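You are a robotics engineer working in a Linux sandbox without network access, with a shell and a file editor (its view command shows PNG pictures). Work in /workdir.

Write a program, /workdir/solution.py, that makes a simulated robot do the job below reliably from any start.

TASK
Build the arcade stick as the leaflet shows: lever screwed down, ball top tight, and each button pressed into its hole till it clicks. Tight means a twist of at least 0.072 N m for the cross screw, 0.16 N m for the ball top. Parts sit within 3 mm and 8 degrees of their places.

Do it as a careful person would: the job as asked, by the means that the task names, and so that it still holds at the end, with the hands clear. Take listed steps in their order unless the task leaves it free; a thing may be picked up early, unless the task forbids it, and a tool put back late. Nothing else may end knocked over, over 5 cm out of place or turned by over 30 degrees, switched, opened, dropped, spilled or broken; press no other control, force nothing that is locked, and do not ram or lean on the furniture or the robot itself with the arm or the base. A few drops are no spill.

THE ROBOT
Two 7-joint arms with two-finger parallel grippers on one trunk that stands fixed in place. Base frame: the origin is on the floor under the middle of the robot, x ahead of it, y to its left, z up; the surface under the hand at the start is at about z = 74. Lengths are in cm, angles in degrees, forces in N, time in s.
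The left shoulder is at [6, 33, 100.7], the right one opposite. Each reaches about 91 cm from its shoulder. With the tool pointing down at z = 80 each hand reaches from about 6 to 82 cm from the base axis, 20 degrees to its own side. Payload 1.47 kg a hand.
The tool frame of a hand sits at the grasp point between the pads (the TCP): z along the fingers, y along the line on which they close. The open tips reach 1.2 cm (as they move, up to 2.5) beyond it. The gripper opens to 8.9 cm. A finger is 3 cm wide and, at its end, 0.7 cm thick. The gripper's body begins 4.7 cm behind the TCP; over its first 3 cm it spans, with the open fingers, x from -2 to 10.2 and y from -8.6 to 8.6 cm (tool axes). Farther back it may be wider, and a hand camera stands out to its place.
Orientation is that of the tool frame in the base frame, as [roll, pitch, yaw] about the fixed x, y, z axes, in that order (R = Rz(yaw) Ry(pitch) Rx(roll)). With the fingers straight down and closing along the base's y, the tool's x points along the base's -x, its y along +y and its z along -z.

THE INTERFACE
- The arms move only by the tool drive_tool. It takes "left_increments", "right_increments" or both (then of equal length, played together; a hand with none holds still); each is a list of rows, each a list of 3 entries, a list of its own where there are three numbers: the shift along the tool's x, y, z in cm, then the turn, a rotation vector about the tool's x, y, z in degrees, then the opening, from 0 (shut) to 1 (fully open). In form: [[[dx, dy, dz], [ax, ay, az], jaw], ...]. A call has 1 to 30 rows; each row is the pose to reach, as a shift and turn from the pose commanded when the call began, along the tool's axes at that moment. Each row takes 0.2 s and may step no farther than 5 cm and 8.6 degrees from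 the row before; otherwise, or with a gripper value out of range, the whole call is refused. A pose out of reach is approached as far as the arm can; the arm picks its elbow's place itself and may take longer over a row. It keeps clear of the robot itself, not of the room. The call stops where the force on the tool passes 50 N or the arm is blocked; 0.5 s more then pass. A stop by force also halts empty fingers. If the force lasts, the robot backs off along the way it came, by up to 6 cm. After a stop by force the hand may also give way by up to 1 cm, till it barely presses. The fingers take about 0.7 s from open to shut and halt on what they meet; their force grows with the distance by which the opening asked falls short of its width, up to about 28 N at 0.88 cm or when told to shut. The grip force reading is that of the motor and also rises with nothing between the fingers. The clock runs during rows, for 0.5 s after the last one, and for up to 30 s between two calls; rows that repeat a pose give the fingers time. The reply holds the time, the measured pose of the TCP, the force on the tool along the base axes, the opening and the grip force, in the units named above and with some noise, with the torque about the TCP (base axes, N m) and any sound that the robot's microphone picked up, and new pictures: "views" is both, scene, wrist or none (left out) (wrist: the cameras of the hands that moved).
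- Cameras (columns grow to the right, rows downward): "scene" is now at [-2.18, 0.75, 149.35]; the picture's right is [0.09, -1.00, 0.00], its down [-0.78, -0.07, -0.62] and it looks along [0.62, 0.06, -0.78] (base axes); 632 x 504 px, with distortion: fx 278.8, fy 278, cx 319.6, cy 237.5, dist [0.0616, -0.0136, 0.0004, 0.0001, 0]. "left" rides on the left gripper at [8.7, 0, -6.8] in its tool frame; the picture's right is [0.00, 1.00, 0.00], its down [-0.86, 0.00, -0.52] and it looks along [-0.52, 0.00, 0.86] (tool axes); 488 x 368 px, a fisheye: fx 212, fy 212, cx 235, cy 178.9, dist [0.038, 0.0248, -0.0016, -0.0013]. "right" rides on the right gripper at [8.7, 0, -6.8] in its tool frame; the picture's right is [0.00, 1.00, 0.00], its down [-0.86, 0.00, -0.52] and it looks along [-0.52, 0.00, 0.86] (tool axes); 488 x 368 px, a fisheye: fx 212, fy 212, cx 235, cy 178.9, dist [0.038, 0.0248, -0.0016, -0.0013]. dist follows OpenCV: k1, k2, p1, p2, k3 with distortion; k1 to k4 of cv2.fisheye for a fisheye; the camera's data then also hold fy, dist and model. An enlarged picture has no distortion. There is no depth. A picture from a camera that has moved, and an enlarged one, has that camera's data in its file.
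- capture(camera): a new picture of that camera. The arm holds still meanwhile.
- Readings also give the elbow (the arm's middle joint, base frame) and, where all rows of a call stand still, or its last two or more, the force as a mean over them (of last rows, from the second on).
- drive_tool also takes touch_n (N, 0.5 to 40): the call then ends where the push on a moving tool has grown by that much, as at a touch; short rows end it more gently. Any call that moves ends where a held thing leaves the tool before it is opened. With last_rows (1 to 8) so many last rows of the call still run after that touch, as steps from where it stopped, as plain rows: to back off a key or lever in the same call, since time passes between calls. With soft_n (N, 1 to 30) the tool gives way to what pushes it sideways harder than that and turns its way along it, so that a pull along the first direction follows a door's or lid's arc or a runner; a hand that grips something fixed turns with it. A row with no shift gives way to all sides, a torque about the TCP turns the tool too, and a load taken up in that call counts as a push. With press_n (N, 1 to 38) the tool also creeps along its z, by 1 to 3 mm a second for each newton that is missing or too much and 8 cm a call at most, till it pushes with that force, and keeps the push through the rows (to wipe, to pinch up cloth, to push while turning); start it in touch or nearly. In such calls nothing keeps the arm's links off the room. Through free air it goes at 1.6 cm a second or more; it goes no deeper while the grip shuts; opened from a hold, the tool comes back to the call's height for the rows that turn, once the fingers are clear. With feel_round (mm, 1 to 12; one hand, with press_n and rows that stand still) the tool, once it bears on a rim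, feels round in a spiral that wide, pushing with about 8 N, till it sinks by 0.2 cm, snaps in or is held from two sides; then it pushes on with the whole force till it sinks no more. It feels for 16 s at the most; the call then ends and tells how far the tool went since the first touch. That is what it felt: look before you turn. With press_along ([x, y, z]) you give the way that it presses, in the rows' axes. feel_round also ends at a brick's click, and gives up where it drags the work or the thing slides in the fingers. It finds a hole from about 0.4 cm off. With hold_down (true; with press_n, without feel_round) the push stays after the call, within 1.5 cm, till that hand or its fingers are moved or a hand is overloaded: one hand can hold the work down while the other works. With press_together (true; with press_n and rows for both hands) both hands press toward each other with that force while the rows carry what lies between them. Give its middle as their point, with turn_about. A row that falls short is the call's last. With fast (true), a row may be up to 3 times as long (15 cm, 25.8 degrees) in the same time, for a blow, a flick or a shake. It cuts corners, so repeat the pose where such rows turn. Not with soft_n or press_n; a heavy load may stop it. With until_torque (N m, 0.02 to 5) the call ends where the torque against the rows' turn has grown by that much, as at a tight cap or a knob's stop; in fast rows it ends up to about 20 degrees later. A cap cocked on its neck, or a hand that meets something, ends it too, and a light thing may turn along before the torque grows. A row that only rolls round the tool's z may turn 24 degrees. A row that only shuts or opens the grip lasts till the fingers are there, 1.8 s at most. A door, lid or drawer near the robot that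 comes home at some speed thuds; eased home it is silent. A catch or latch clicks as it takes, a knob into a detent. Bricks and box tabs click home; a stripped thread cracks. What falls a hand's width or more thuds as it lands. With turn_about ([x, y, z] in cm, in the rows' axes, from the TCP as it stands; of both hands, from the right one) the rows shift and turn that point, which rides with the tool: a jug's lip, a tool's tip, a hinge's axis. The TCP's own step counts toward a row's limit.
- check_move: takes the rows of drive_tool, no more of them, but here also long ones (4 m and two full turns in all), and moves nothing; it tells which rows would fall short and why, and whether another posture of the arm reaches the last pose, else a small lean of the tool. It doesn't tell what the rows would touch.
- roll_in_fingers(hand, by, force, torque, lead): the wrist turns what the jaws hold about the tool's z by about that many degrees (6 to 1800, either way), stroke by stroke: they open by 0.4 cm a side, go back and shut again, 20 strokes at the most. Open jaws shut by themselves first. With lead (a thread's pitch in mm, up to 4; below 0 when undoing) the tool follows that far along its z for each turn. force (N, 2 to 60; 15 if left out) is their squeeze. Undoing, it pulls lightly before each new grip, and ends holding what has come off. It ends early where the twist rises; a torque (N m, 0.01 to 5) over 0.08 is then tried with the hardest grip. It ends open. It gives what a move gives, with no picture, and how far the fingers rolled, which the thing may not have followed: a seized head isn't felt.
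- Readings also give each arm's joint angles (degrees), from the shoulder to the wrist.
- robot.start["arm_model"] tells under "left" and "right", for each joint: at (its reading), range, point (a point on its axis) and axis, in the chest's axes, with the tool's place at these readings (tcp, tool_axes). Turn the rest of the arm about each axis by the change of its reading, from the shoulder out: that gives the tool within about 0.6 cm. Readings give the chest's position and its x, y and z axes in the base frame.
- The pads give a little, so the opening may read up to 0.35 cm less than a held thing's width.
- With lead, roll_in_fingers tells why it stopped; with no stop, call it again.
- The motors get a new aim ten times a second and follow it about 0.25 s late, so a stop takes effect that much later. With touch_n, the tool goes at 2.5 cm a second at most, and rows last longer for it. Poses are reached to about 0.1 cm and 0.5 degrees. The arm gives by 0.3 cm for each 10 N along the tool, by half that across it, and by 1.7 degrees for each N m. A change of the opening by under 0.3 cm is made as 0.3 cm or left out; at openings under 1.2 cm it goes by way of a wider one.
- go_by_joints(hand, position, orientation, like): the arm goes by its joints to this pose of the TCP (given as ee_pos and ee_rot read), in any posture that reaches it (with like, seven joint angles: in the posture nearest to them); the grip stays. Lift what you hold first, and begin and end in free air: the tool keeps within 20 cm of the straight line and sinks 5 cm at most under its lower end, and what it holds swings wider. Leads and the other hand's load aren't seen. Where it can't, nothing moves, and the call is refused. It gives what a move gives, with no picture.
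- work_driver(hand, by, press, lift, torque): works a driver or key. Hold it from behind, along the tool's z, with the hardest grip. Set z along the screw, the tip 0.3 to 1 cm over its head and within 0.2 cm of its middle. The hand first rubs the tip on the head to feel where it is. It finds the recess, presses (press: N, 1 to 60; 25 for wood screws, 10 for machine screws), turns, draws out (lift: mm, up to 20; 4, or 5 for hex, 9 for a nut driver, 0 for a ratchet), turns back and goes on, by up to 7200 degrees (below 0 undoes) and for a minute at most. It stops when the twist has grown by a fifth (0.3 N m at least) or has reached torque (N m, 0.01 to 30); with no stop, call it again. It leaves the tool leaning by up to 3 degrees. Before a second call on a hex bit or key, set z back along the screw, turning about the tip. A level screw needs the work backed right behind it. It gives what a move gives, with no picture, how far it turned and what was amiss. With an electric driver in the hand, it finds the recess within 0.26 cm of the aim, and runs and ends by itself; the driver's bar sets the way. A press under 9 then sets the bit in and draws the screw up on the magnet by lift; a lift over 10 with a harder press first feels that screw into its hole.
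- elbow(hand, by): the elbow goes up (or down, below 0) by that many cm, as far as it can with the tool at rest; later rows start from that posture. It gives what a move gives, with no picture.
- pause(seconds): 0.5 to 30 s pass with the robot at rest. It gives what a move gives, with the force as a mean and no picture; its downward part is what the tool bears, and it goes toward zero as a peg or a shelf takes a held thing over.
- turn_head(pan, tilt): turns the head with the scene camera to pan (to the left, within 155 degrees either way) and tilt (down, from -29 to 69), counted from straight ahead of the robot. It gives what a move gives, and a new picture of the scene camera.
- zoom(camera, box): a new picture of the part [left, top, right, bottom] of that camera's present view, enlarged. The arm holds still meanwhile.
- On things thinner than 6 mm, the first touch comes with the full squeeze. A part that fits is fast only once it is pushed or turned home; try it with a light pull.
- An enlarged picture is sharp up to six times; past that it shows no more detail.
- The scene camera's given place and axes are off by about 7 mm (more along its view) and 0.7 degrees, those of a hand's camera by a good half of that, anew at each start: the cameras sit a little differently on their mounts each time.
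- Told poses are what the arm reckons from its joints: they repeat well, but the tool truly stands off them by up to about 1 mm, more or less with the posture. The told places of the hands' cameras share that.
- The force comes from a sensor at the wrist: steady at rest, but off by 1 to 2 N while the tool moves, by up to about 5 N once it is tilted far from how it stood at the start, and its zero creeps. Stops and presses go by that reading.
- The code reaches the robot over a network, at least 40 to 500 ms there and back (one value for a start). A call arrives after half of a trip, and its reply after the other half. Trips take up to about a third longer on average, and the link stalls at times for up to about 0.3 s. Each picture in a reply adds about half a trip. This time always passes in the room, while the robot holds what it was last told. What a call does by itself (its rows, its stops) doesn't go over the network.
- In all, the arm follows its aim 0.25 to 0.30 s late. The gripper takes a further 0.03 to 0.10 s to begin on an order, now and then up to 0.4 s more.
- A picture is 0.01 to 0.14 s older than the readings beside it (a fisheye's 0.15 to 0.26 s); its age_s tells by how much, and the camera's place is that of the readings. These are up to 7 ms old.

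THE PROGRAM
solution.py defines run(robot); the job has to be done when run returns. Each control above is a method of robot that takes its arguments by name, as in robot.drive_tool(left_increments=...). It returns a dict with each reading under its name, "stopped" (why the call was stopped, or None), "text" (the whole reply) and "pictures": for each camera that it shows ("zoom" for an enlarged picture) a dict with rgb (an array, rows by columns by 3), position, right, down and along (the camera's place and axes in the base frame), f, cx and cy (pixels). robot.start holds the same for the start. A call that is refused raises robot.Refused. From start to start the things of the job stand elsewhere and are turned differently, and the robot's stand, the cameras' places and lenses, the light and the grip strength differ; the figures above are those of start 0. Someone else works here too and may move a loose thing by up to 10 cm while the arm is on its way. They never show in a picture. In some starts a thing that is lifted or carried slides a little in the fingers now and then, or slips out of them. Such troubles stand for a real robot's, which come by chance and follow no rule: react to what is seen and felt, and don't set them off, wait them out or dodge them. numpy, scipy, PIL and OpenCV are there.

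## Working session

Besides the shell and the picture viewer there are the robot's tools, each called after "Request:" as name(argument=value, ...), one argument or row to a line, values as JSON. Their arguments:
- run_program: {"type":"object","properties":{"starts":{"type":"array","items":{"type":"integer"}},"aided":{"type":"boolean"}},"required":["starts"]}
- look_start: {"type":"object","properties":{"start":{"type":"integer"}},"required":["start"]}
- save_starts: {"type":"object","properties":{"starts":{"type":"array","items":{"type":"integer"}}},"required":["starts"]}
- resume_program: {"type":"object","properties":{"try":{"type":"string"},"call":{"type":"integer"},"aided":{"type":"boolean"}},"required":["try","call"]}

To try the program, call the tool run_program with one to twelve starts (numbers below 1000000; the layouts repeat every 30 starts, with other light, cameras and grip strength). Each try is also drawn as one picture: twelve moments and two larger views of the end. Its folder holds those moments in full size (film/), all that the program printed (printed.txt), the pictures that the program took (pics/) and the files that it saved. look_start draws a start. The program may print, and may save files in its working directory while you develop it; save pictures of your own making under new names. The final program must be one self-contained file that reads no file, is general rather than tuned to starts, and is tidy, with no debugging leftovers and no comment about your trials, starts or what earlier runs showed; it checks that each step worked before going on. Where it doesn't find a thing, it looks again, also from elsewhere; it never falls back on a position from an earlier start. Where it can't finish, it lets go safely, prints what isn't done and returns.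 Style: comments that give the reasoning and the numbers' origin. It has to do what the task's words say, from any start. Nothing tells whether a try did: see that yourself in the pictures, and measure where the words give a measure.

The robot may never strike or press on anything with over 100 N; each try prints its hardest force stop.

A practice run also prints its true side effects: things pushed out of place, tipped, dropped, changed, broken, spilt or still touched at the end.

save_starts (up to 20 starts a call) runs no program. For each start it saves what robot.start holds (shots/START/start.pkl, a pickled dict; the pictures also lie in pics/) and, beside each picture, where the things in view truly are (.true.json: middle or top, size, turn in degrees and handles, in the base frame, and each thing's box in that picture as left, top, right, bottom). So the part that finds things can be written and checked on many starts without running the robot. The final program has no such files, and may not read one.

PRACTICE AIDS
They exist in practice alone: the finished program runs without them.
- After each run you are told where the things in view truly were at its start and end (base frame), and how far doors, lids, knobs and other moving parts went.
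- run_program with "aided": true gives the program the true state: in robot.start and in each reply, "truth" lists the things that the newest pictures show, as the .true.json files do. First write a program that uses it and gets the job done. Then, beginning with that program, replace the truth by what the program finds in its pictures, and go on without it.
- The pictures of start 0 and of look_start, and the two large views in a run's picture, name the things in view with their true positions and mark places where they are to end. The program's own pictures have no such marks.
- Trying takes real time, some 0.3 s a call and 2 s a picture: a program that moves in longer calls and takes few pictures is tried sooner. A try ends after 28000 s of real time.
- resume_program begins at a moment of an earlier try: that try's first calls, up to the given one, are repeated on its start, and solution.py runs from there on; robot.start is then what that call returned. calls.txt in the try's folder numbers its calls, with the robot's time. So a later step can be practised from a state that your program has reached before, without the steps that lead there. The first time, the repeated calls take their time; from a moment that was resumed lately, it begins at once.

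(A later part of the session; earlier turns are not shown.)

Request:
run_program(
  starts=[30,31,32,33,34,35],
  aided=true,
)

```text
start 30: the program ran to its end; ended at 155 s after 87 calls; force stops 0; side effects: none; picture: runs/023_start30/film.png
truly, at the start (base frame, cm): arcade stick case middle [61.6, 5.7, 76.6], turned -86.0 degrees; joystick lever middle [62.6, 28.3, 77.7], turned 163.0 degrees; dust washer middle [72.0, 35.7, 76.9], turned -77.0 degrees; ball top middle [64.5, 48.1, 75.7], turned 39.0 degrees; pink push button middle [58.5, -22.4, 75.6], turned -158.0 degrees; white push button middle [49.9, -30.6, 75.6], turned 36.0 degrees; green push button middle [44.4, -28.3, 75.6], turned -104.0 degrees; blue push button middle [65.8, -30.8, 75.6], turned 95.0 degrees; red push button middle [59.2, -15.6, 75.6], turned -159.0 degrees; grey push button middle [47.9, 3.4, 75.6], turned -169.0 degrees; orange push button middle [42.8, 8.7, 75.6], turned 72.0 degrees; yellow push button middle [71.3, -28.5, 75.6], turned 162.0 degrees; electric cross screwdriver middle [51.3, 38.6, 89.9], turned -76.0 degrees; way bar (green end pushed in: it drives in; red: o middle [50.8, 38.5, 84.8], slid to 0.5 (shut -0.5, open 0.5); electric cross screwdriver shaft middle [51.4, 38.6, 79.5], turned to -0.0 degrees (shut 0.0, open 360.0); tool block middle [51.4, 38.6, 77.5], turned -76.0 degrees
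truly, at the end (base frame, cm): arcade stick case middle [61.6, 5.7, 76.6], turned -86.0 degrees; joystick lever middle [62.6, 28.3, 77.7], turned 163.0 degrees; dust washer middle [72.0, 35.7, 76.9], turned -77.0 degrees; cross screw middle [74.9, 9.6, 74.3], turned -36.0 degrees; ball top middle [64.5, 48.1, 75.7], turned 39.0 degrees; pink push button middle [58.5, -22.4, 75.6], turned -158.0 degrees; white push button middle [49.9, -30.6, 75.6], turned 36.0 degrees; green push button middle [44.4, -28.3, 75.6], turned -104.0 degrees; blue push button middle [65.8, -30.8, 75.6], turned 95.0 degrees; red push button middle [59.2, -15.6, 75.6], turned -159.0 degrees; grey push button middle [47.9, 3.4, 75.6], turned -169.0 degrees; orange push button middle [42.8, 8.7, 75.6], turned 72.0 degrees; yellow push button middle [71.3, -28.5, 75.6], turned 162.0 degrees; electric cross screwdriver middle [51.3, 38.6, 89.9], turned -76.0 degrees; way bar (green end pushed in: it drives in; red: o middle [50.8, 38.5, 84.8], slid to 0.5 (shut -0.5, open 0.5); electric cross screwdriver shaft middle [51.4, 38.6, 79.5], turned to -0.0 degrees (shut 0.0, open 360.0)
truly, parts that move: way bar (green end pushed in: it drives in; red: o slides from -5 (shut) to 5 (open) mm: 5 at the start, 5 to 5 on the way, 5 at the end; electric cross screwdriver shaft turns from 0 (shut) to 360 (open) degrees: -0 at the start, -0 to -0 on the way, -0 at the end

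start 31: the program ran to its end; ended at 166 s after 82 calls; force stops 0; side effects: none; picture: runs/023_start31/film.png
truly, at the start (base frame, cm): arcade stick case middle [48.1, 11.7, 76.6], turned -100.0 degrees; joystick lever middle [69.7, 12.2, 77.7], turned 155.0 degrees; dust washer middle [77.9, 33.6, 76.9], turned -77.0 degrees; ball top middle [75.6, 46.8, 75.7], turned -118.0 degrees; pink push button middle [70.0, 0.9, 75.6], turned 74.0 degrees; white push button middle [79.2, -12.1, 75.6], turned -159.0 degrees; green push button middle [58.8, -30.3, 75.6], turned 168.0 degrees; blue push button middle [61.9, -14.4, 75.6], turned 21.0 degrees; red push button middle [49.6, -23.2, 75.6], turned 162.0 degrees; grey push button middle [73.4, -4.5, 75.6], turned 170.0 degrees; orange push button middle [78.6, 13.1, 75.6], turned -114.0 degrees; yellow push button middle [69.3, -19.6, 75.6], turned 121.0 degrees; electric cross screwdriver middle [46.0, 41.4, 89.9], turned -122.0 degrees; way bar (green end pushed in: it drives in; red: o middle [45.6, 41.7, 84.8], slid to 0.5 (shut -0.5, open 0.5); electric cross screwdriver shaft middle [46.1, 41.4, 79.5], turned to -0.0 degrees (shut 0.0, open 360.0); tool block middle [46.1, 41.4, 77.5], turned -122.0 degrees
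truly, at the end (base frame, cm): arcade stick case middle [48.1, 11.7, 76.6], turned -100.0 degrees; joystick lever middle [69.7, 12.2, 77.7], turned 155.0 degrees; dust washer middle [77.9, 33.6, 76.9], turned -77.0 degrees; cross screw middle [62.9, 0.7, 74.3], turned 170.0 degrees; cross screw middle [63.6, 26.7, 74.3], turned 62.0 degrees; ball top middle [75.6, 46.8, 75.7], turned -118.0 degrees; pink push button middle [70.0, 0.9, 75.6], turned 74.0 degrees; white push button middle [79.2, -12.1, 75.6], turned -159.0 degrees; green push button middle [58.8, -30.3, 75.6], turned 168.0 degrees; blue push button middle [61.9, -14.4, 75.6], turned 21.0 degrees; red push button middle [49.6, -23.2, 75.6], turned 162.0 degrees; grey push button middle [73.4, -4.5, 75.6], turned 170.0 degrees; orange push button middle [78.6, 13.1, 75.6], turned -114.0 degrees; yellow push button middle [69.3, -19.6, 75.6], turned 121.0 degrees; electric cross screwdriver middle [46.0, 41.4, 89.9], turned -122.0 degrees; way bar (green end pushed in: it drives in; red: o middle [45.6, 41.7, 84.8], slid to 0.5 (shut -0.5, open 0.5)
truly, parts that move: way bar (green end pushed in: it drives in; red: o slides from -5 (shut) to 5 (open) mm: 5 at the start, 5 to 5 on the way, 5 at the end; electric cross screwdriver shaft turns from 0 (shut) to 360 (open) degrees: -0 at the start, -0 to -0 on the way, -0 at the end

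start 32: the program ran to its end; ended at 141 s after 84 calls; force stops 0; side effects: none; picture: runs/023_start32/film.png
truly, at the start (base frame, cm): arcade stick case middle [62.3, 7.8, 76.6], turned -89.0 degrees; joystick lever middle [38.1, 21.0, 77.7], turned 82.0 degrees; dust washer middle [60.7, 35.5, 76.9], turned -92.0 degrees; ball top middle [73.8, 49.9, 75.7], turned 94.0 degrees; pink push button middle [75.8, 9.8, 75.6], turned -180.0 degrees; white push button middle [74.4, -27.1, 75.6], turned 127.0 degrees; green push button middle [40.6, -9.7, 75.6], turned 108.0 degrees; blue push button middle [53.5, -17.5, 75.6], turned 113.0 degrees; red push button middle [46.3, 10.1, 75.6], turned 86.0 degrees; grey push button middle [56.0, -31.5, 75.6], turned 68.0 degrees; orange push button middle [65.3, -16.0, 75.6], turned 163.0 degrees; yellow push button middle [56.6, -24.6, 75.6], turned 90.0 degrees; electric cross screwdriver middle [48.9, 42.9, 89.9], turned -75.0 degrees; way bar (green end pushed in: it drives in; red: o middle [48.4, 42.8, 84.8], slid to 0.5 (shut -0.5, open 0.5); electric cross screwdriver shaft middle [49.0, 42.9, 79.5], turned to -0.0 degrees (shut 0.0, open 360.0); tool block middle [49.0, 42.9, 77.5], turned -75.0 degrees
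truly, at the end (base frame, cm): arcade stick case middle [62.3, 7.8, 76.6], turned -89.0 degrees; joystick lever middle [38.1, 21.0, 77.7], turned 82.0 degrees; dust washer middle [60.7, 35.5, 76.9], turned -92.0 degrees; cross screw middle [54.9, 26.9, 74.4], turned 155.0 degrees; ball top middle [73.8, 49.9, 75.7], turned 94.0 degrees; pink push button middle [75.8, 9.8, 75.6], turned -180.0 degrees; white push button middle [74.4, -27.1, 75.6], turned 127.0 degrees; green push button middle [40.6, -9.7, 75.6], turned 108.0 degrees; blue push button middle [53.5, -17.5, 75.6], turned 113.0 degrees; red push button middle [46.3, 10.1, 75.6], turned 86.0 degrees; grey push button middle [56.0, -31.5, 75.6], turned 68.0 degrees; orange push button middle [65.3, -16.0, 75.6], turned 163.0 degrees; yellow push button middle [56.6, -24.6, 75.6], turned 90.0 degrees; electric cross screwdriver middle [48.9, 42.9, 89.9], turned -75.0 degrees; way bar (green end pushed in: it drives in; red: o middle [48.4, 42.8, 84.8], slid to 0.5 (shut -0.5, open 0.5); electric cross screwdriver shaft middle [49.0, 42.9, 79.5], turned to -0.0 degrees (shut 0.0, open 360.0)
truly, parts that move: way bar (green end pushed in: it drives in; red: o slides from -5 (shut) to 5 (open) mm: 5 at the start, 5 to 5 on the way, 5 at the end; electric cross screwdriver shaft turns from 0 (shut) to 360 (open) degrees: -0 at the start, -0 to -0 on the way, -0 at the end

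start 33: the program ran to its end; ended at 145 s after 84 calls; force stops 0; side effects: none; picture: runs/023_start33/film.png
truly, at the start (base frame, cm): arcade stick case middle [62.5, 3.0, 76.6], turned -90.0 degrees; joystick lever middle [46.5, 16.1, 77.7], turned -92.0 degrees; dust washer middle [65.8, 35.1, 76.9], turned -88.0 degrees; ball top middle [52.7, 23.0, 75.7], turned 91.0 degrees; pink push button middle [51.8, -16.7, 75.6], turned -2.0 degrees; white push button middle [75.8, -24.9, 75.6], turned 92.0 degrees; green push button middle [41.2, -12.2, 75.6], turned 25.0 degrees; blue push button middle [76.6, 11.4, 75.6], turned -56.0 degrees; red push button middle [75.4, 1.1, 75.6], turned 11.0 degrees; grey push button middle [61.4, -39.7, 75.6], turned -126.0 degrees; orange push button middle [67.6, -24.2, 75.6], turned 106.0 degrees; yellow push button middle [55.4, -32.7, 75.6], turned -44.0 degrees; electric cross screwdriver middle [55.0, 32.9, 89.9], turned -120.0 degrees; way bar (green end pushed in: it drives in; red: o middle [54.6, 33.1, 84.8], slid to 0.5 (shut -0.5, open 0.5); electric cross screwdriver shaft middle [55.1, 32.9, 79.5], turned to -0.0 degrees (shut 0.0, open 360.0); tool block middle [55.1, 32.8, 77.5], turned -120.0 degrees
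truly, at the end (base frame, cm): arcade stick case middle [62.5, 3.0, 76.6], turned -90.0 degrees; joystick lever middle [46.5, 16.1, 77.7], turned -92.0 degrees; dust washer middle [65.8, 35.1, 76.9], turned -88.0 degrees; cross screw middle [77.8, 24.4, 74.4], turned 53.0 degrees; ball top middle [52.7, 23.0, 75.7], turned 91.0 degrees; pink push button middle [51.8, -16.7, 75.6], turned -2.0 degrees; white push button middle [75.8, -24.9, 75.6], turned 92.0 degrees; green push button middle [41.2, -12.2, 75.6], turned 25.0 degrees; blue push button middle [76.6, 11.4, 75.6], turned -56.0 degrees; red push button middle [75.4, 1.1, 75.6], turned 11.0 degrees; grey push button middle [61.4, -39.7, 75.6], turned -126.0 degrees; orange push button middle [67.6, -24.2, 75.6], turned 106.0 degrees; yellow push button middle [55.4, -32.7, 75.6], turned -44.0 degrees; electric cross screwdriver middle [55.0, 32.9, 89.9], turned -120.0 degrees; way bar (green end pushed in: it drives in; red: o middle [54.6, 33.1, 84.8], slid to 0.5 (shut -0.5, open 0.5); electric cross screwdriver shaft middle [55.1, 32.9, 79.5], turned to -0.0 degrees (shut 0.0, open 360.0)
truly, parts that move: way bar (green end pushed in: it drives in; red: o slides from -5 (shut) to 5 (open) mm: 5 at the start, 5 to 5 on the way, 5 at the end; electric cross screwdriver shaft turns from 0 (shut) to 360 (open) degrees: -0 at the start, -0 to -0 on the way, -0 at the end

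start 34: the program ran to its end; ended at 160 s after 85 calls; force stops 0; side effects: none; picture: runs/023_start34/film.png
truly, at the start (base frame, cm): arcade stick case middle [53.5, -11.8, 76.6], turned 176.0 degrees; joystick lever middle [59.8, 14.3, 77.7], turned -138.0 degrees; dust washer middle [69.8, 23.0, 76.9], turned -97.0 degrees; cross screw middle [60.4, 5.9, 74.4], turned -161.0 degrees; ball top middle [73.1, 6.6, 75.7], turned 98.0 degrees; pink push button middle [47.9, 4.0, 75.6], turned -97.0 degrees; white push button middle [65.5, -36.5, 75.6], turned 170.0 degrees; green push button middle [61.8, -45.5, 75.6], turned 60.0 degrees; blue push button middle [37.2, -27.8, 75.6], turned -56.0 degrees; red push button middle [62.5, -26.8, 75.6], turned -169.0 degrees; grey push button middle [74.2, -31.0, 75.6], turned -10.0 degrees; orange push button middle [75.2, -20.1, 75.6], turned 40.0 degrees; yellow push button middle [46.4, -29.8, 75.6], turned -108.0 degrees; electric cross screwdriver middle [46.1, 20.0, 89.9], turned -63.0 degrees; way bar (green end pushed in: it drives in; red: o middle [45.7, 19.8, 84.8], slid to 0.5 (shut -0.5, open 0.5); tool block middle [46.2, 20.1, 77.5], turned -63.0 degrees
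truly, at the end (base frame, cm): arcade stick case middle [53.5, -11.8, 76.6], turned 176.0 degrees; joystick lever middle [59.8, 14.3, 77.7], turned -138.0 degrees; dust washer middle [69.8, 23.0, 76.9], turned -97.0 degrees; cross screw middle [60.4, 5.9, 74.4], turned -161.0 degrees; ball top middle [73.1, 6.6, 75.7], turned 98.0 degrees; pink push button middle [47.9, 4.0, 75.6], turned -97.0 degrees; white push button middle [65.5, -36.5, 75.6], turned 170.0 degrees; green push button middle [61.8, -45.5, 75.6], turned 60.0 degrees; blue push button middle [37.2, -27.8, 75.6], turned -56.0 degrees; red push button middle [62.5, -26.8, 75.6], turned -169.0 degrees; grey push button middle [74.2, -31.0, 75.6], turned -10.0 degrees; orange push button middle [75.2, -20.1, 75.6], turned 40.0 degrees; yellow push button middle [46.4, -29.8, 75.6], turned -108.0 degrees; electric cross screwdriver middle [46.1, 20.0, 89.9], turned -63.0 degrees; way bar (green end pushed in: it drives in; red: o middle [45.7, 19.8, 84.8], slid to 0.5 (shut -0.5, open 0.5); electric cross screwdriver shaft middle [46.2, 20.0, 79.5], turned to -0.0 degrees (shut 0.0, open 360.0)
truly, parts that move: way bar (green end pushed in: it drives in; red: o slides from -5 (shut) to 5 (open) mm: 5 at the start, 5 to 5 on the way, 5 at the end; electric cross screwdriver shaft turns from 0 (shut) to 360 (open) degrees: -0 at the start, -0 to -0 on the way, -0 at the end

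start 35: the program ran to its end; ended at 135 s after 85 calls; force stops 0; side effects: none; picture: runs/023_start35/film.png
truly, at the start (base frame, cm): arcade stick case middle [59.4, -6.0, 76.6], turned -151.0 degrees; joystick lever middle [56.5, 14.2, 77.7], turned 73.0 degrees; dust washer middle [68.0, 21.6, 76.9], turned -88.0 degrees; ball top middle [77.8, 23.8, 75.7], turned -177.0 degrees; pink push button middle [67.5, -25.1, 75.6], turned 39.0 degrees; white push button middle [59.2, -52.4, 75.6], turned 49.0 degrees; green push button middle [46.2, -36.6, 75.6], turned 58.0 degrees; blue push button middle [88.9, -34.8, 75.6], turned 129.0 degrees; red push button middle [60.6, -36.2, 75.6], turned -14.0 degrees; grey push button middle [81.1, -35.9, 75.6], turned -39.0 degrees; orange push button middle [57.8, -29.2, 75.6], turned -70.0 degrees; yellow push button middle [72.3, -33.3, 75.6], turned -12.0 degrees; electric cross screwdriver middle [56.8, 28.6, 89.9], turned -116.0 degrees; way bar (green end pushed in: it drives in; red: o middle [56.4, 28.8, 84.8], slid to 0.5 (shut -0.5, open 0.5); electric cross screwdriver shaft middle [56.8, 28.6, 79.5], turned to -0.0 degrees (shut 0.0, open 360.0); tool block middle [56.9, 28.5, 77.5], turned -116.0 degrees
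truly, at the end (base frame, cm): arcade stick case middle [59.4, -6.0, 76.6], turned -151.0 degrees; joystick lever middle [56.5, 14.2, 77.7], turned 73.0 degrees; dust washer middle [68.0, 21.6, 76.9], turned -88.0 degrees; cross screw middle [73.7, 33.9, 74.4], turned -100.0 degrees; ball top middle [77.8, 23.8, 75.7], turned -177.0 degrees; pink push button middle [67.5, -25.1, 75.6], turned 39.0 degrees; white push button middle [59.2, -52.4, 75.6], turned 49.0 degrees; green push button middle [46.2, -36.6, 75.6], turned 58.0 degrees; blue push button middle [88.9, -34.8, 75.6], turned 129.0 degrees; red push button middle [60.6, -36.2, 75.6], turned -14.0 degrees; grey push button middle [81.1, -35.9, 75.6], turned -39.0 degrees; orange push button middle [57.8, -29.2, 75.6], turned -70.0 degrees; yellow push button middle [72.3, -33.3, 75.6], turned -12.0 degrees; electric cross screwdriver middle [56.8, 28.6, 89.9], turned -116.0 degrees; way bar (green end pushed in: it drives in; red: o middle [56.4, 28.8, 84.8], slid to 0.5 (shut -0.5, open 0.5); electric cross screwdriver shaft middle [56.8, 28.6, 79.5], turned to -0.0 degrees (shut 0.0, open 360.0)
truly, parts that move: way bar (green end pushed in: it drives in; red: o slides from -5 (shut) to 5 (open) mm: 5 at the start, 5 to 5 on the way, 5 at the end; electric cross screwdriver shaft turns from 0 (shut) to 360 (open) degrees: -0 at the start, -0 to -0 on the way, -0 at the end
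```

```bash
cd /workdir; ls dev runs; wc -l dev/*.py
```

```text
dev:
_snip.py
base.py
blob.sh
cal0.pkl
cam.py
geo1.py
geo2.py
geo3.py
kin.py
lay.py
lib.py
mk.sh
mont.py
ov.py
ov2.py
p1_core.py
p2_view.py
p3_parts.py
r.sh
t1.py
t2.py
t3.py
t4.py
t5.py
t6.py
t_blob.py
t_truth.py

runs:
003_start1
004_start1
005_start1
006_start0
006_start2
007_start12
008_start12
009_start12
010_start10
011_start0
012_start1
013_start1
014_start1
015_start1
016_start1
017_start1
018_start1
019_start1
020_start1
021_start1
022_start1
023_start30
023_start31
023_start32
023_start33
023_start34
023_start35
    5 dev/_snip.py
   41 dev/base.py
   23 dev/cam.py
   27 dev/geo1.py
   50 dev/geo2.py
   33 dev/geo3.py
   37 dev/kin.py
    6 dev/lay.py
   13 dev/lib.py
   16 dev/mont.py
   21 dev/ov.py
   10 dev/ov2.py
  408 dev/p1_core.py
  302 dev/p2_view.py
  119 dev/p3_parts.py
   21 dev/t1.py
   40 dev/t2.py
   31 dev/t3.py
   23 dev/t4.py
   25 dev/t5.py
   36 dev/t6.py
    1 dev/t_blob.py
   63 dev/t_truth.py
 1351 total
```

```bash
cd /workdir/dev; cat p1_core.py
```

```text
"""Builds the arcade stick: lever, two screws, dust washer, ball top, eight buttons.

Lengths are in cm and angles in degrees, in the robot's base frame, unless said otherwise.
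"""
import math

import cv2
import numpy as np
from scipy import ndimage, optimize
from scipy.spatial.transform import Rotation

TABLE = 74.0                    # height of the table top, from the robot's description
UP = np.array([0.0, 0.0, 1.0])
FULL_OPEN = 8.88                # the opening that the gripper reads when told 1


class Failed(Exception):
    """A step did not work out; the text says which and how."""


# ---------------------------------------------------------------- geometry

def turn(vector):
    """Rotation matrix (or matrices) of a rotation vector in degrees."""
    return Rotation.from_rotvec(np.array(vector, float), degrees=True).as_matrix()


def turn_of(matrix):
    """Rotation vector, in degrees, of a rotation matrix (or matrices)."""
    return Rotation.from_matrix(matrix).as_rotvec(degrees=True)


def heading(angle):
    """Level unit vector at this angle from the base's x."""
    return np.array([math.cos(math.radians(angle)), math.sin(math.radians(angle)), 0.0])


def bearing(vector):
    return math.degrees(math.atan2(vector[1], vector[0]))


def unit(vector):
    return vector / (np.linalg.norm(vector, axis=-1, keepdims=True) + 1e-12)


def level_gap(a, b):
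    return math.hypot(a[0] - b[0], a[1] - b[1])


def at_height(point, z):
    return np.array([point[0], point[1], z], float)


def wrap(angle, period=360.0):
    return (angle + period / 2) % period - period / 2


def tool_axes(facing, lean=0.0):
    """Axes of a tool that points down with its camera toward `facing`.

    `lean` swings the fingertips toward `facing`, about the line on which the fingers close, so the
    pads stay upright and can still take an upright round thing.
    """
    return turn(facing * UP) @ np.diag([1.0, -1.0, -1.0]) @ turn([0, lean, 0])


def tip_reach(width):
    """How far the fingertips lie beyond the TCP; measured by touching the table at these openings."""
    return float(np.interp(width, [0, 0.8, 2.2, 3.6, 5.3, 7.0, 8.9], [2.47, 2.52, 2.54, 2.49, 2.25, 1.87, 1.25]))


# ---------------------------------------------------------------- the room, as far as the arms must avoid it

class Block:
    """An upright prism from the table to `top`: a rectangle with rounded corners (or a circle)."""

    def __init__(self, centre, top, length=0.0, width=0.0, yaw=0.0, radius=0.0):
        self.centre, self.top, self.radius = at_height(centre, 0.0), top, radius
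        self.half = np.array([length, width]) / 2
        self.axes = turn(yaw * UP)[:2, :2]

    def level_distance(self, points):
        beyond = np.abs((points[..., :2] - self.centre[:2]) @ self.axes) - self.half
        outside = np.hypot(np.maximum(beyond[..., 0], 0), np.maximum(beyond[..., 1], 0))
        return outside + np.minimum(beyond.max(-1), 0) - self.radius

    def distance(self, points):
        aside, above = self.level_distance(points), points[..., 2] - self.top
        return np.hypot(np.maximum(aside, 0), np.maximum(above, 0)) + np.minimum(np.maximum(aside, above), 0)


class Room(dict):
    """The blocks that stand for each known thing, by the thing's name."""

    def blocks(self, skip=()):
        return [block for name, blocks in self.items() if name not in skip for block in blocks]

    def distance(self, points, skip=()):
        """Distance of each point from the table and from all things but those in `skip`."""
        flat = points.reshape(-1, 3)
        least = flat[:, 2] - TABLE if 'table' not in skip else np.full(len(flat), 99.0)
        for block in self.blocks(skip):
            near = flat[:, 2] < block.top + 10      # 10 cm exceeds any sphere's radius with its margin
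            least[near] = np.minimum(least[near], block.distance(flat[near]))
        return least.reshape(points.shape[:-1])

    def free_radius(self, point, skip=()):
        return min(float(block.level_distance(np.asarray(point))) for block in self.blocks(skip))


# ---------------------------------------------------------------- the arm

# Spheres round the links, matched to the arm's outline in head camera pictures: the joint that
# carries the sphere (from 0), its place from the shoulder with all joints at zero (y outward), its
# radius. The radii include 1 cm for what that match may have missed.
ARM_SPHERES = np.array([
    (2, 0, 0, 12, 7), (2, 0, 0, 20, 7), (2, 3, -1, 27, 7), (3, 5.25, -1, 29.3, 7), (3, 5.25, 7, 29.3, 7),
    (3, 0, 8, 34, 6.5), (3, -2.5, 4, 39, 6.5), (3, -2.5, 0, 45, 6), (4, -2.5, 0, 51, 6), (4, -2.5, 5, 57, 5.5),
    (4, -2.5, 5, 63.5, 5.5), (5, -2.5, -1, 63.5, 6), (5, -10.1, 0, 63.5, 6), (5, -10.1, 0, 70, 5.2)])


def hand_spheres(width):
    """Spheres (x, y, z, radius in the tool frame) round a hand whose fingers stand `width` apart."""
    tip = tip_reach(width)
    spheres = [(0, -3, -6.9, 2.4), (0, 0, -6.9, 2.4), (0, 3, -6.9, 2.4),       # body
               (0, -2, -11, 3.5), (0, 2, -11, 3.5), (0, 0, -15, 4.2),
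               (-3.9, 0, -9.4, 1.9), (-3.9, 0, -12, 1.9),                       # counterweight
               (9.2, 0, -7.2, 2.4), (6.3, 0, -10.5, 1.2)]                       # camera and its stalk
    for side in (-1, 1):
        pad = width / 2
        spheres += [(x, side * (pad + 0.35), tip - back, 0.37)
                    for x in (-1.15, -0.4, 0.4, 1.15) for back in (0.37, 1.2)]
        spheres += [(x, side * (pad + 0.5), tip - back, 0.7) for x in (-0.8, 0.8) for back in (2.2, 3.6)]
        spheres += [(0, side * (pad + 0.7), tip - 1.5, 0.6), (0, side * (pad + 0.8), tip - 5.4, 1.5),
                    (0, side * (pad + 2.9), tip - 7.2, 1.5)]                    # rib and knuckles
    return np.array(spheres)


class Arm:
    """Kinematics of one arm, from the model that the robot gives. Works on many postures at once."""

    def __init__(self, model, chest):
        self.low, self.high = np.array(model['range']).T
        axes, shift, points, directions = np.eye(3), np.zeros(3), [], []
        for point, axis, reading in zip(model['point'], model['axis'], model['at']):
            point, axis = np.array(point), unit(np.array(axis))
            points.append(axes @ point + shift + chest)
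            directions.append(axes @ axis)
            back = turn(-reading * axis)
            shift, axes = shift + axes @ (point - back @ point), axes @ back
        self.points, self.directions = np.array(points), np.array(directions)
        self.tcp = axes @ model['tcp'] + shift + chest
        self.tool = Rotation.from_matrix(axes @ np.array(model['tool_axes']).T).as_matrix()
        self.shoulder = self.points[0]
        self.side = np.sign(self.shoulder[1])       # the arms mirror each other
        self.cross = np.array([np.cross(np.eye(3), axis) for axis in self.directions])

    def links(self, joints):
        angles = np.radians(np.atleast_2d(joints))[:, :, None, None]
        steps = np.eye(3) + np.sin(angles) * self.cross + (1 - np.cos(angles)) * (self.cross @ self.cross)
        axes, shifts = np.empty_like(steps), np.empty(steps.shape[:3])
        rotation, shift = np.broadcast_to(np.eye(3), steps[:, 0].shape), 0.0
        for j, point in enumerate(self.points):
            shift = shift + (rotation @ (point - steps[:, j] @ point)[..., None])[..., 0]
            rotation = rotation @ steps[:, j]
            axes[:, j], shifts[:, j] = rotation, shift
        return axes, shifts

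    def solve(self, joints, position, axes, rounds):
        """Least joint motion to these tool poses, which is how the robot itself follows rows.

        Returns the postures and how far each falls short (a radian counts as 20 cm).
        """
        joints = np.array(np.atleast_2d(joints), float)
        for done in range(rounds + 1):
            rotations, shifts = self.links(joints)
            tcp = rotations[:, 6] @ self.tcp + shifts[:, 6]
            now = rotations[:, 6] @ self.tool
            error = np.hstack([position - tcp, 20 * np.radians(turn_of(axes @ now.transpose(0, 2, 1)))])
            if done == rounds:
                return joints, np.linalg.norm(error, axis=1)
            spin = np.einsum('njab,jb->nja', rotations, self.directions)
            pivot = np.einsum('njab,jb->nja', rotations, self.points) + shifts
            jacobian = np.concatenate([np.cross(spin, tcp[:, None] - pivot), 20 * spin], 2)
            pull = np.linalg.solve(jacobian.transpose(0, 2, 1) @ jacobian + 0.5 * np.eye(6), error[..., None])
            step = np.degrees(jacobian @ pull)[..., 0]
            step *= np.minimum(1, 15 / (np.abs(step).max(1, keepdims=True) + 1e-9))
            joints = np.clip(joints + step, self.low, self.high)

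    def polar(self, position, axes, last_joint=0.0):
        """A pose as (azimuth, radius, height, tilt about two level axes, yaw), seen from the shoulder.

        The yaw is the camera's side, from straight outward; it is unwound so as to match the last
        joint, which is at its ends when the camera faces the shoulder.
        """
        azimuth = bearing(position - self.shoulder)
        local = turn(-azimuth * UP) @ axes
        swing = np.cross(-UP, local[:, 2])
        tilt = unit(swing) * math.degrees(math.atan2(np.linalg.norm(swing), -local[2, 2]))
        yaw, expected = bearing((turn(-tilt) @ local)[:, 0]), self.side * last_joint
        return np.array([azimuth, level_gap(position, self.shoulder), position[2], tilt[0], tilt[1],
                         expected + wrap(yaw - expected)])

    def poses(self, polar):
        """Positions and axes of an array of polar poses."""
        flat = polar.reshape(-1, 6)
        round_shoulder = turn(flat[:, :1] * UP)
        position = self.shoulder * [1, 1, 0] + round_shoulder[:, :, 0] * flat[:, 1:2] + flat[:, 2:3] * UP
        axes = round_shoulder @ turn(np.c_[flat[:, 3:5], np.zeros(len(flat))]) @ turn(flat[:, 5:] * UP)
        shape = polar.shape[:-1]
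        return position.reshape(*shape, 3), (axes @ tool_axes(0)).reshape(*shape, 3, 3)

    def upright_postures(self, position, axes):
        """Postures with the elbow up that reach these poses, and how far each falls short."""
        polar = np.array([self.polar(p, a) for p, a in zip(position, axes)])
        seed = np.tile([0.0, 15, 0, 95, 0, 70, 0], (len(polar), 1))
        seed[:, 0], seed[:, 6] = -self.side * polar[:, 0], self.side * polar[:, 5]
        return self.solve(seed, position, axes, 25)

    def strained(self, joints):
        """True where a joint is within 4 degrees of its end, or the arm nearly straight (J4 near 23)."""
        return ((joints < self.low + 4) | (joints > self.high - 4)).any(-1) | (joints[..., 3] < 38)

    def spheres(self, joints, on_tool):
        """Centres and radii of the arm's spheres, followed by those of `on_tool`."""
        rotations, shifts = self.links(joints)
        link = np.r_[ARM_SPHERES[:, 0].astype(int), np.full(len(on_tool), 6)]
        at_zero = np.vstack([self.shoulder + ARM_SPHERES[:, 1:4] * [1, self.side, 1],
                             self.tcp + on_tool[:, :3] @ self.tool.T])
        centres = np.einsum('nsab,sb->nsa', rotations[:, link], at_zero) + shifts[:, link]
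        return centres, np.r_[ARM_SPHERES[:, 4], on_tool[:, 3]]


# ---------------------------------------------------------------- moving a hand

NOTHING = np.zeros((0, 4))
TRAVEL_MARGIN = 1.5     # room kept round the hand on its way; things are mapped to about 0.7 cm


class Hand:
    """One arm with its gripper: plans clear paths and drives them."""

    def __init__(self, robot, name, room):
        self.robot, self.name, self.room = robot, name, room
        self.arm = Arm(robot.start['arm_model'][name], np.array(robot.start['chest position']))
        self.opening = FULL_OPEN    # the opening last asked for
        self.load = NOTHING         # spheres round what is held, in the tool frame
        self.read(robot.start)

    def read(self, reply):
        def value(key):
            return np.array(reply[f'{self.name}_{key}'], float)
        self.reply, self.position, self.joints = reply, value('ee_pos'), value('joint angles')
        self.axes = Rotation.from_euler('xyz', value('ee_rot'), degrees=True).as_matrix()
        self.width, self.force, self.torque = float(value('width')), value('force'), value('wrist_torque')
        return reply

    def to_base(self, point):
        return self.position + self.axes @ point

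    def to_tool(self, point):
        return (point - self.position) @ self.axes

    # ---- driving

    def rows(self, positions, axes):
        """Rows through these poses. They count from the measured pose, so errors don't add up."""
        jaw = float(np.clip(self.opening / FULL_OPEN, 0, 1))
        return [[self.to_tool(p).tolist(), turn_of(self.axes.T @ a).tolist(), jaw] for p, a in zip(positions, axes)]

    def drive(self, positions, axes, **options):
        """Drives through the poses, 30 rows to a call. Returns why it stopped, or None."""
        for first in range(0, len(positions), 30):
            rows = self.rows(positions[first:first + 30], axes[first:first + 30])
            if self.read(self.robot.drive_tool(**{self.name + '_increments': rows}, **options))['stopped']:
                return self.reply['stopped']
        return None

    def line(self, position, axes=None, step=2.0, about=np.zeros(3)):
        """Poses on the straight way from here; the tool point `about` goes straight while the tool turns."""
        axes = self.axes if axes is None else axes
        start, end, spin = self.to_base(about), position + axes @ about, turn_of(self.axes.T @ axes)
        count = max(1, math.ceil(np.linalg.norm(end - start) / step), math.ceil(np.linalg.norm(spin) / 7))
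        share = np.arange(1, count + 1)[:, None] / count
        turned = self.axes @ turn(share * spin)
        return start + share * (end - start) - turned @ about, turned

    def move(self, position, axes=None, step=2.0, about=np.zeros(3), **options):
        return self.drive(*self.line(position, axes, step, about), **options)

    def shift(self, by, **options):
        return self.move(self.position + by, **options)

    def hold(self, rows=3, **options):
        return self.drive([self.position] * rows, [self.axes] * rows, **options)

    def set_opening(self, width):
        self.opening = width
        self.hold(4)
        return self.width

    # ---- planning

    def clearance(self, joints, width, skip=(), load=None):
        """Least distance between the room and the arm, hand and load, for each posture."""
        on_tool = np.vstack([hand_spheres(width), self.load if load is None else load])
        centres, radii = self.arm.spheres(joints, on_tool)
        return (self.room.distance(centres, skip) - radii).min(1)

    def rate(self, positions, axes, width, skip=(), load=None):
        """Clearance at each pose with the elbow up; minus infinity where the arm can't get there."""
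        joints, short = self.arm.upright_postures(positions, axes)
        clear = self.clearance(joints, width, skip, load)
        return np.where((short < 0.05) & ~self.arm.strained(joints), clear, -np.inf)

    def rehearse(self, positions, axes):
        """Postures along several paths (path, pose, ...) from here, and which paths can be followed."""
        joints, along = np.tile(self.joints, (len(positions), 1)), []
        able = np.ones(len(positions), bool)
        for k in range(positions.shape[1]):
            joints, short = self.arm.solve(joints, positions[:, k], axes[:, k], 2)
            able &= (short < 0.3) & ((joints > self.arm.low + 1) & (joints < self.arm.high - 1)).all(1)
            along.append(joints)
        return np.stack(along, 1), able & ~self.arm.strained(joints)

    def routes(self, goal):
        """Ways to a polar pose: straight, or up, round the shoulder and down, at several heights."""
        here = self.arm.polar(self.position, self.axes, self.joints[6])
        yield np.linspace(here, goal, 6)
        for height in (84, 88, 93, 98, 104, 110):
            if height < max(here[2], goal[2]) - 5:
                continue
            for furthest in (80, 60, 48, 36):
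                if furthest < 80 and furthest > max(here[1], goal[1]):
                    continue
                corners = np.array([here, here, here, goal, goal, goal])
                corners[2:4, 2] = np.maximum(corners[2:4, 2], height)
                corners[2:4, 1] = np.minimum(corners[2:4, 1], furthest)
                for end, inner in ((1, 2), (4, 3)):
                    # Leave and arrive upright for as long as the arm reaches that high.
                    rise = 99 if corners[end, 1] < 62 else 5
                    corners[end, 2] = min(corners[inner, 2], corners[end, 2] + rise)
                yield corners

    @staticmethod
    def sample(corners):
        """Polar poses along the corners, no farther apart than one row may step."""
        poses = []
        for a, b in zip(corners[:-1], corners[1:]):
            change = np.abs(b - a)
            shift = math.hypot(math.radians(change[0]) * max(a[1], b[1]), change[1], change[2])
            spin = abs(b[0] - a[0] + b[5] - a[5]) + math.hypot(change[3], change[4])
            spin += change[0] * math.radians(max(math.hypot(a[3], a[4]), math.hypot(b[3], b[4])))
            count = math.ceil(max(shift / 3.5, spin / 7.5) - 1e-6)
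            poses += [a + (b - a) * k / count for k in range(1, count + 1)]
        return np.array(poses or [corners[-1]])

    def plan(self, position, axes, skip=()):
        """The shortest clear path to a pose, as positions and axes; None if there is none."""
        posture = self.arm.upright_postures(position[None], axes[None])[0][0]
        paths = sorted(map(self.sample, self.routes(self.arm.polar(position, axes, posture[6]))), key=len)
        longest = len(paths[-1])
        positions, turned = self.arm.poses(np.array([np.pad(p, ((0, longest - len(p)), (0, 0)), 'edge') for p in paths]))
        joints, able = self.rehearse(positions, turned)
        width = self.width if len(self.load) else self.opening
        at_start = self.clearance(self.joints, width, skip)[0]
        for k in np.flatnonzero(able):
            count = len(paths[k])
            steps = np.vstack([self.joints, joints[k, :count]])
            halves = np.linspace(0, count, 2 * count + 1)
            clear = self.clearance(np.array([np.interp(halves, range(count + 1), q) for q in steps.T]).T, width, skip)
            # The full margin can't be had right at the ends, which lie close to the work.
            asked = np.minimum.reduce([np.full(len(halves), TRAVEL_MARGIN), at_start - 0.3 + 0.2 * halves,
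                                       max(clear[-1], 0.2) - 0.1 + 0.2 * (count - halves)])
            if (clear >= asked).all():
                return positions[k, :count], turned[k, :count]
        return None

    def travel(self, position, axes, skip=()):
        """Goes to a pose by a clear path, if need be by way of the rest pose. False if there is no way."""
        path = self.plan(position, axes, skip)
        if path is None and self.rest():
            path = self.plan(position, axes, skip)
        if path is None:
            return False
        if self.drive(*path):
            self.shift(3 * UP)
            raise Failed(f'the {self.name} hand met something on its way')
        return True

    def rest(self):
        """Goes high up beside the table's middle, out of the other arm's and the head camera's way.

        Rows let the elbow wander, so there it is set upright again.
        """
        position = self.arm.shoulder + 26 * heading(32 * self.arm.side)
        position[2] = 108
        axes = tool_axes(32 * self.arm.side)
        if np.linalg.norm(position - self.position) > 2:
            path = self.plan(position, axes)
            if path is None or self.drive(*path):
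                return False
        like = self.arm.upright_postures(position[None], axes[None])[0][0]
        if np.abs(like - self.joints).max() > 12:
            self.read(self.robot.go_by_joints(
                hand=self.name, position=position.tolist(), like=like.tolist(),
                orientation=Rotation.from_matrix(axes).as_euler('xyz', degrees=True).tolist()))
        return True
```

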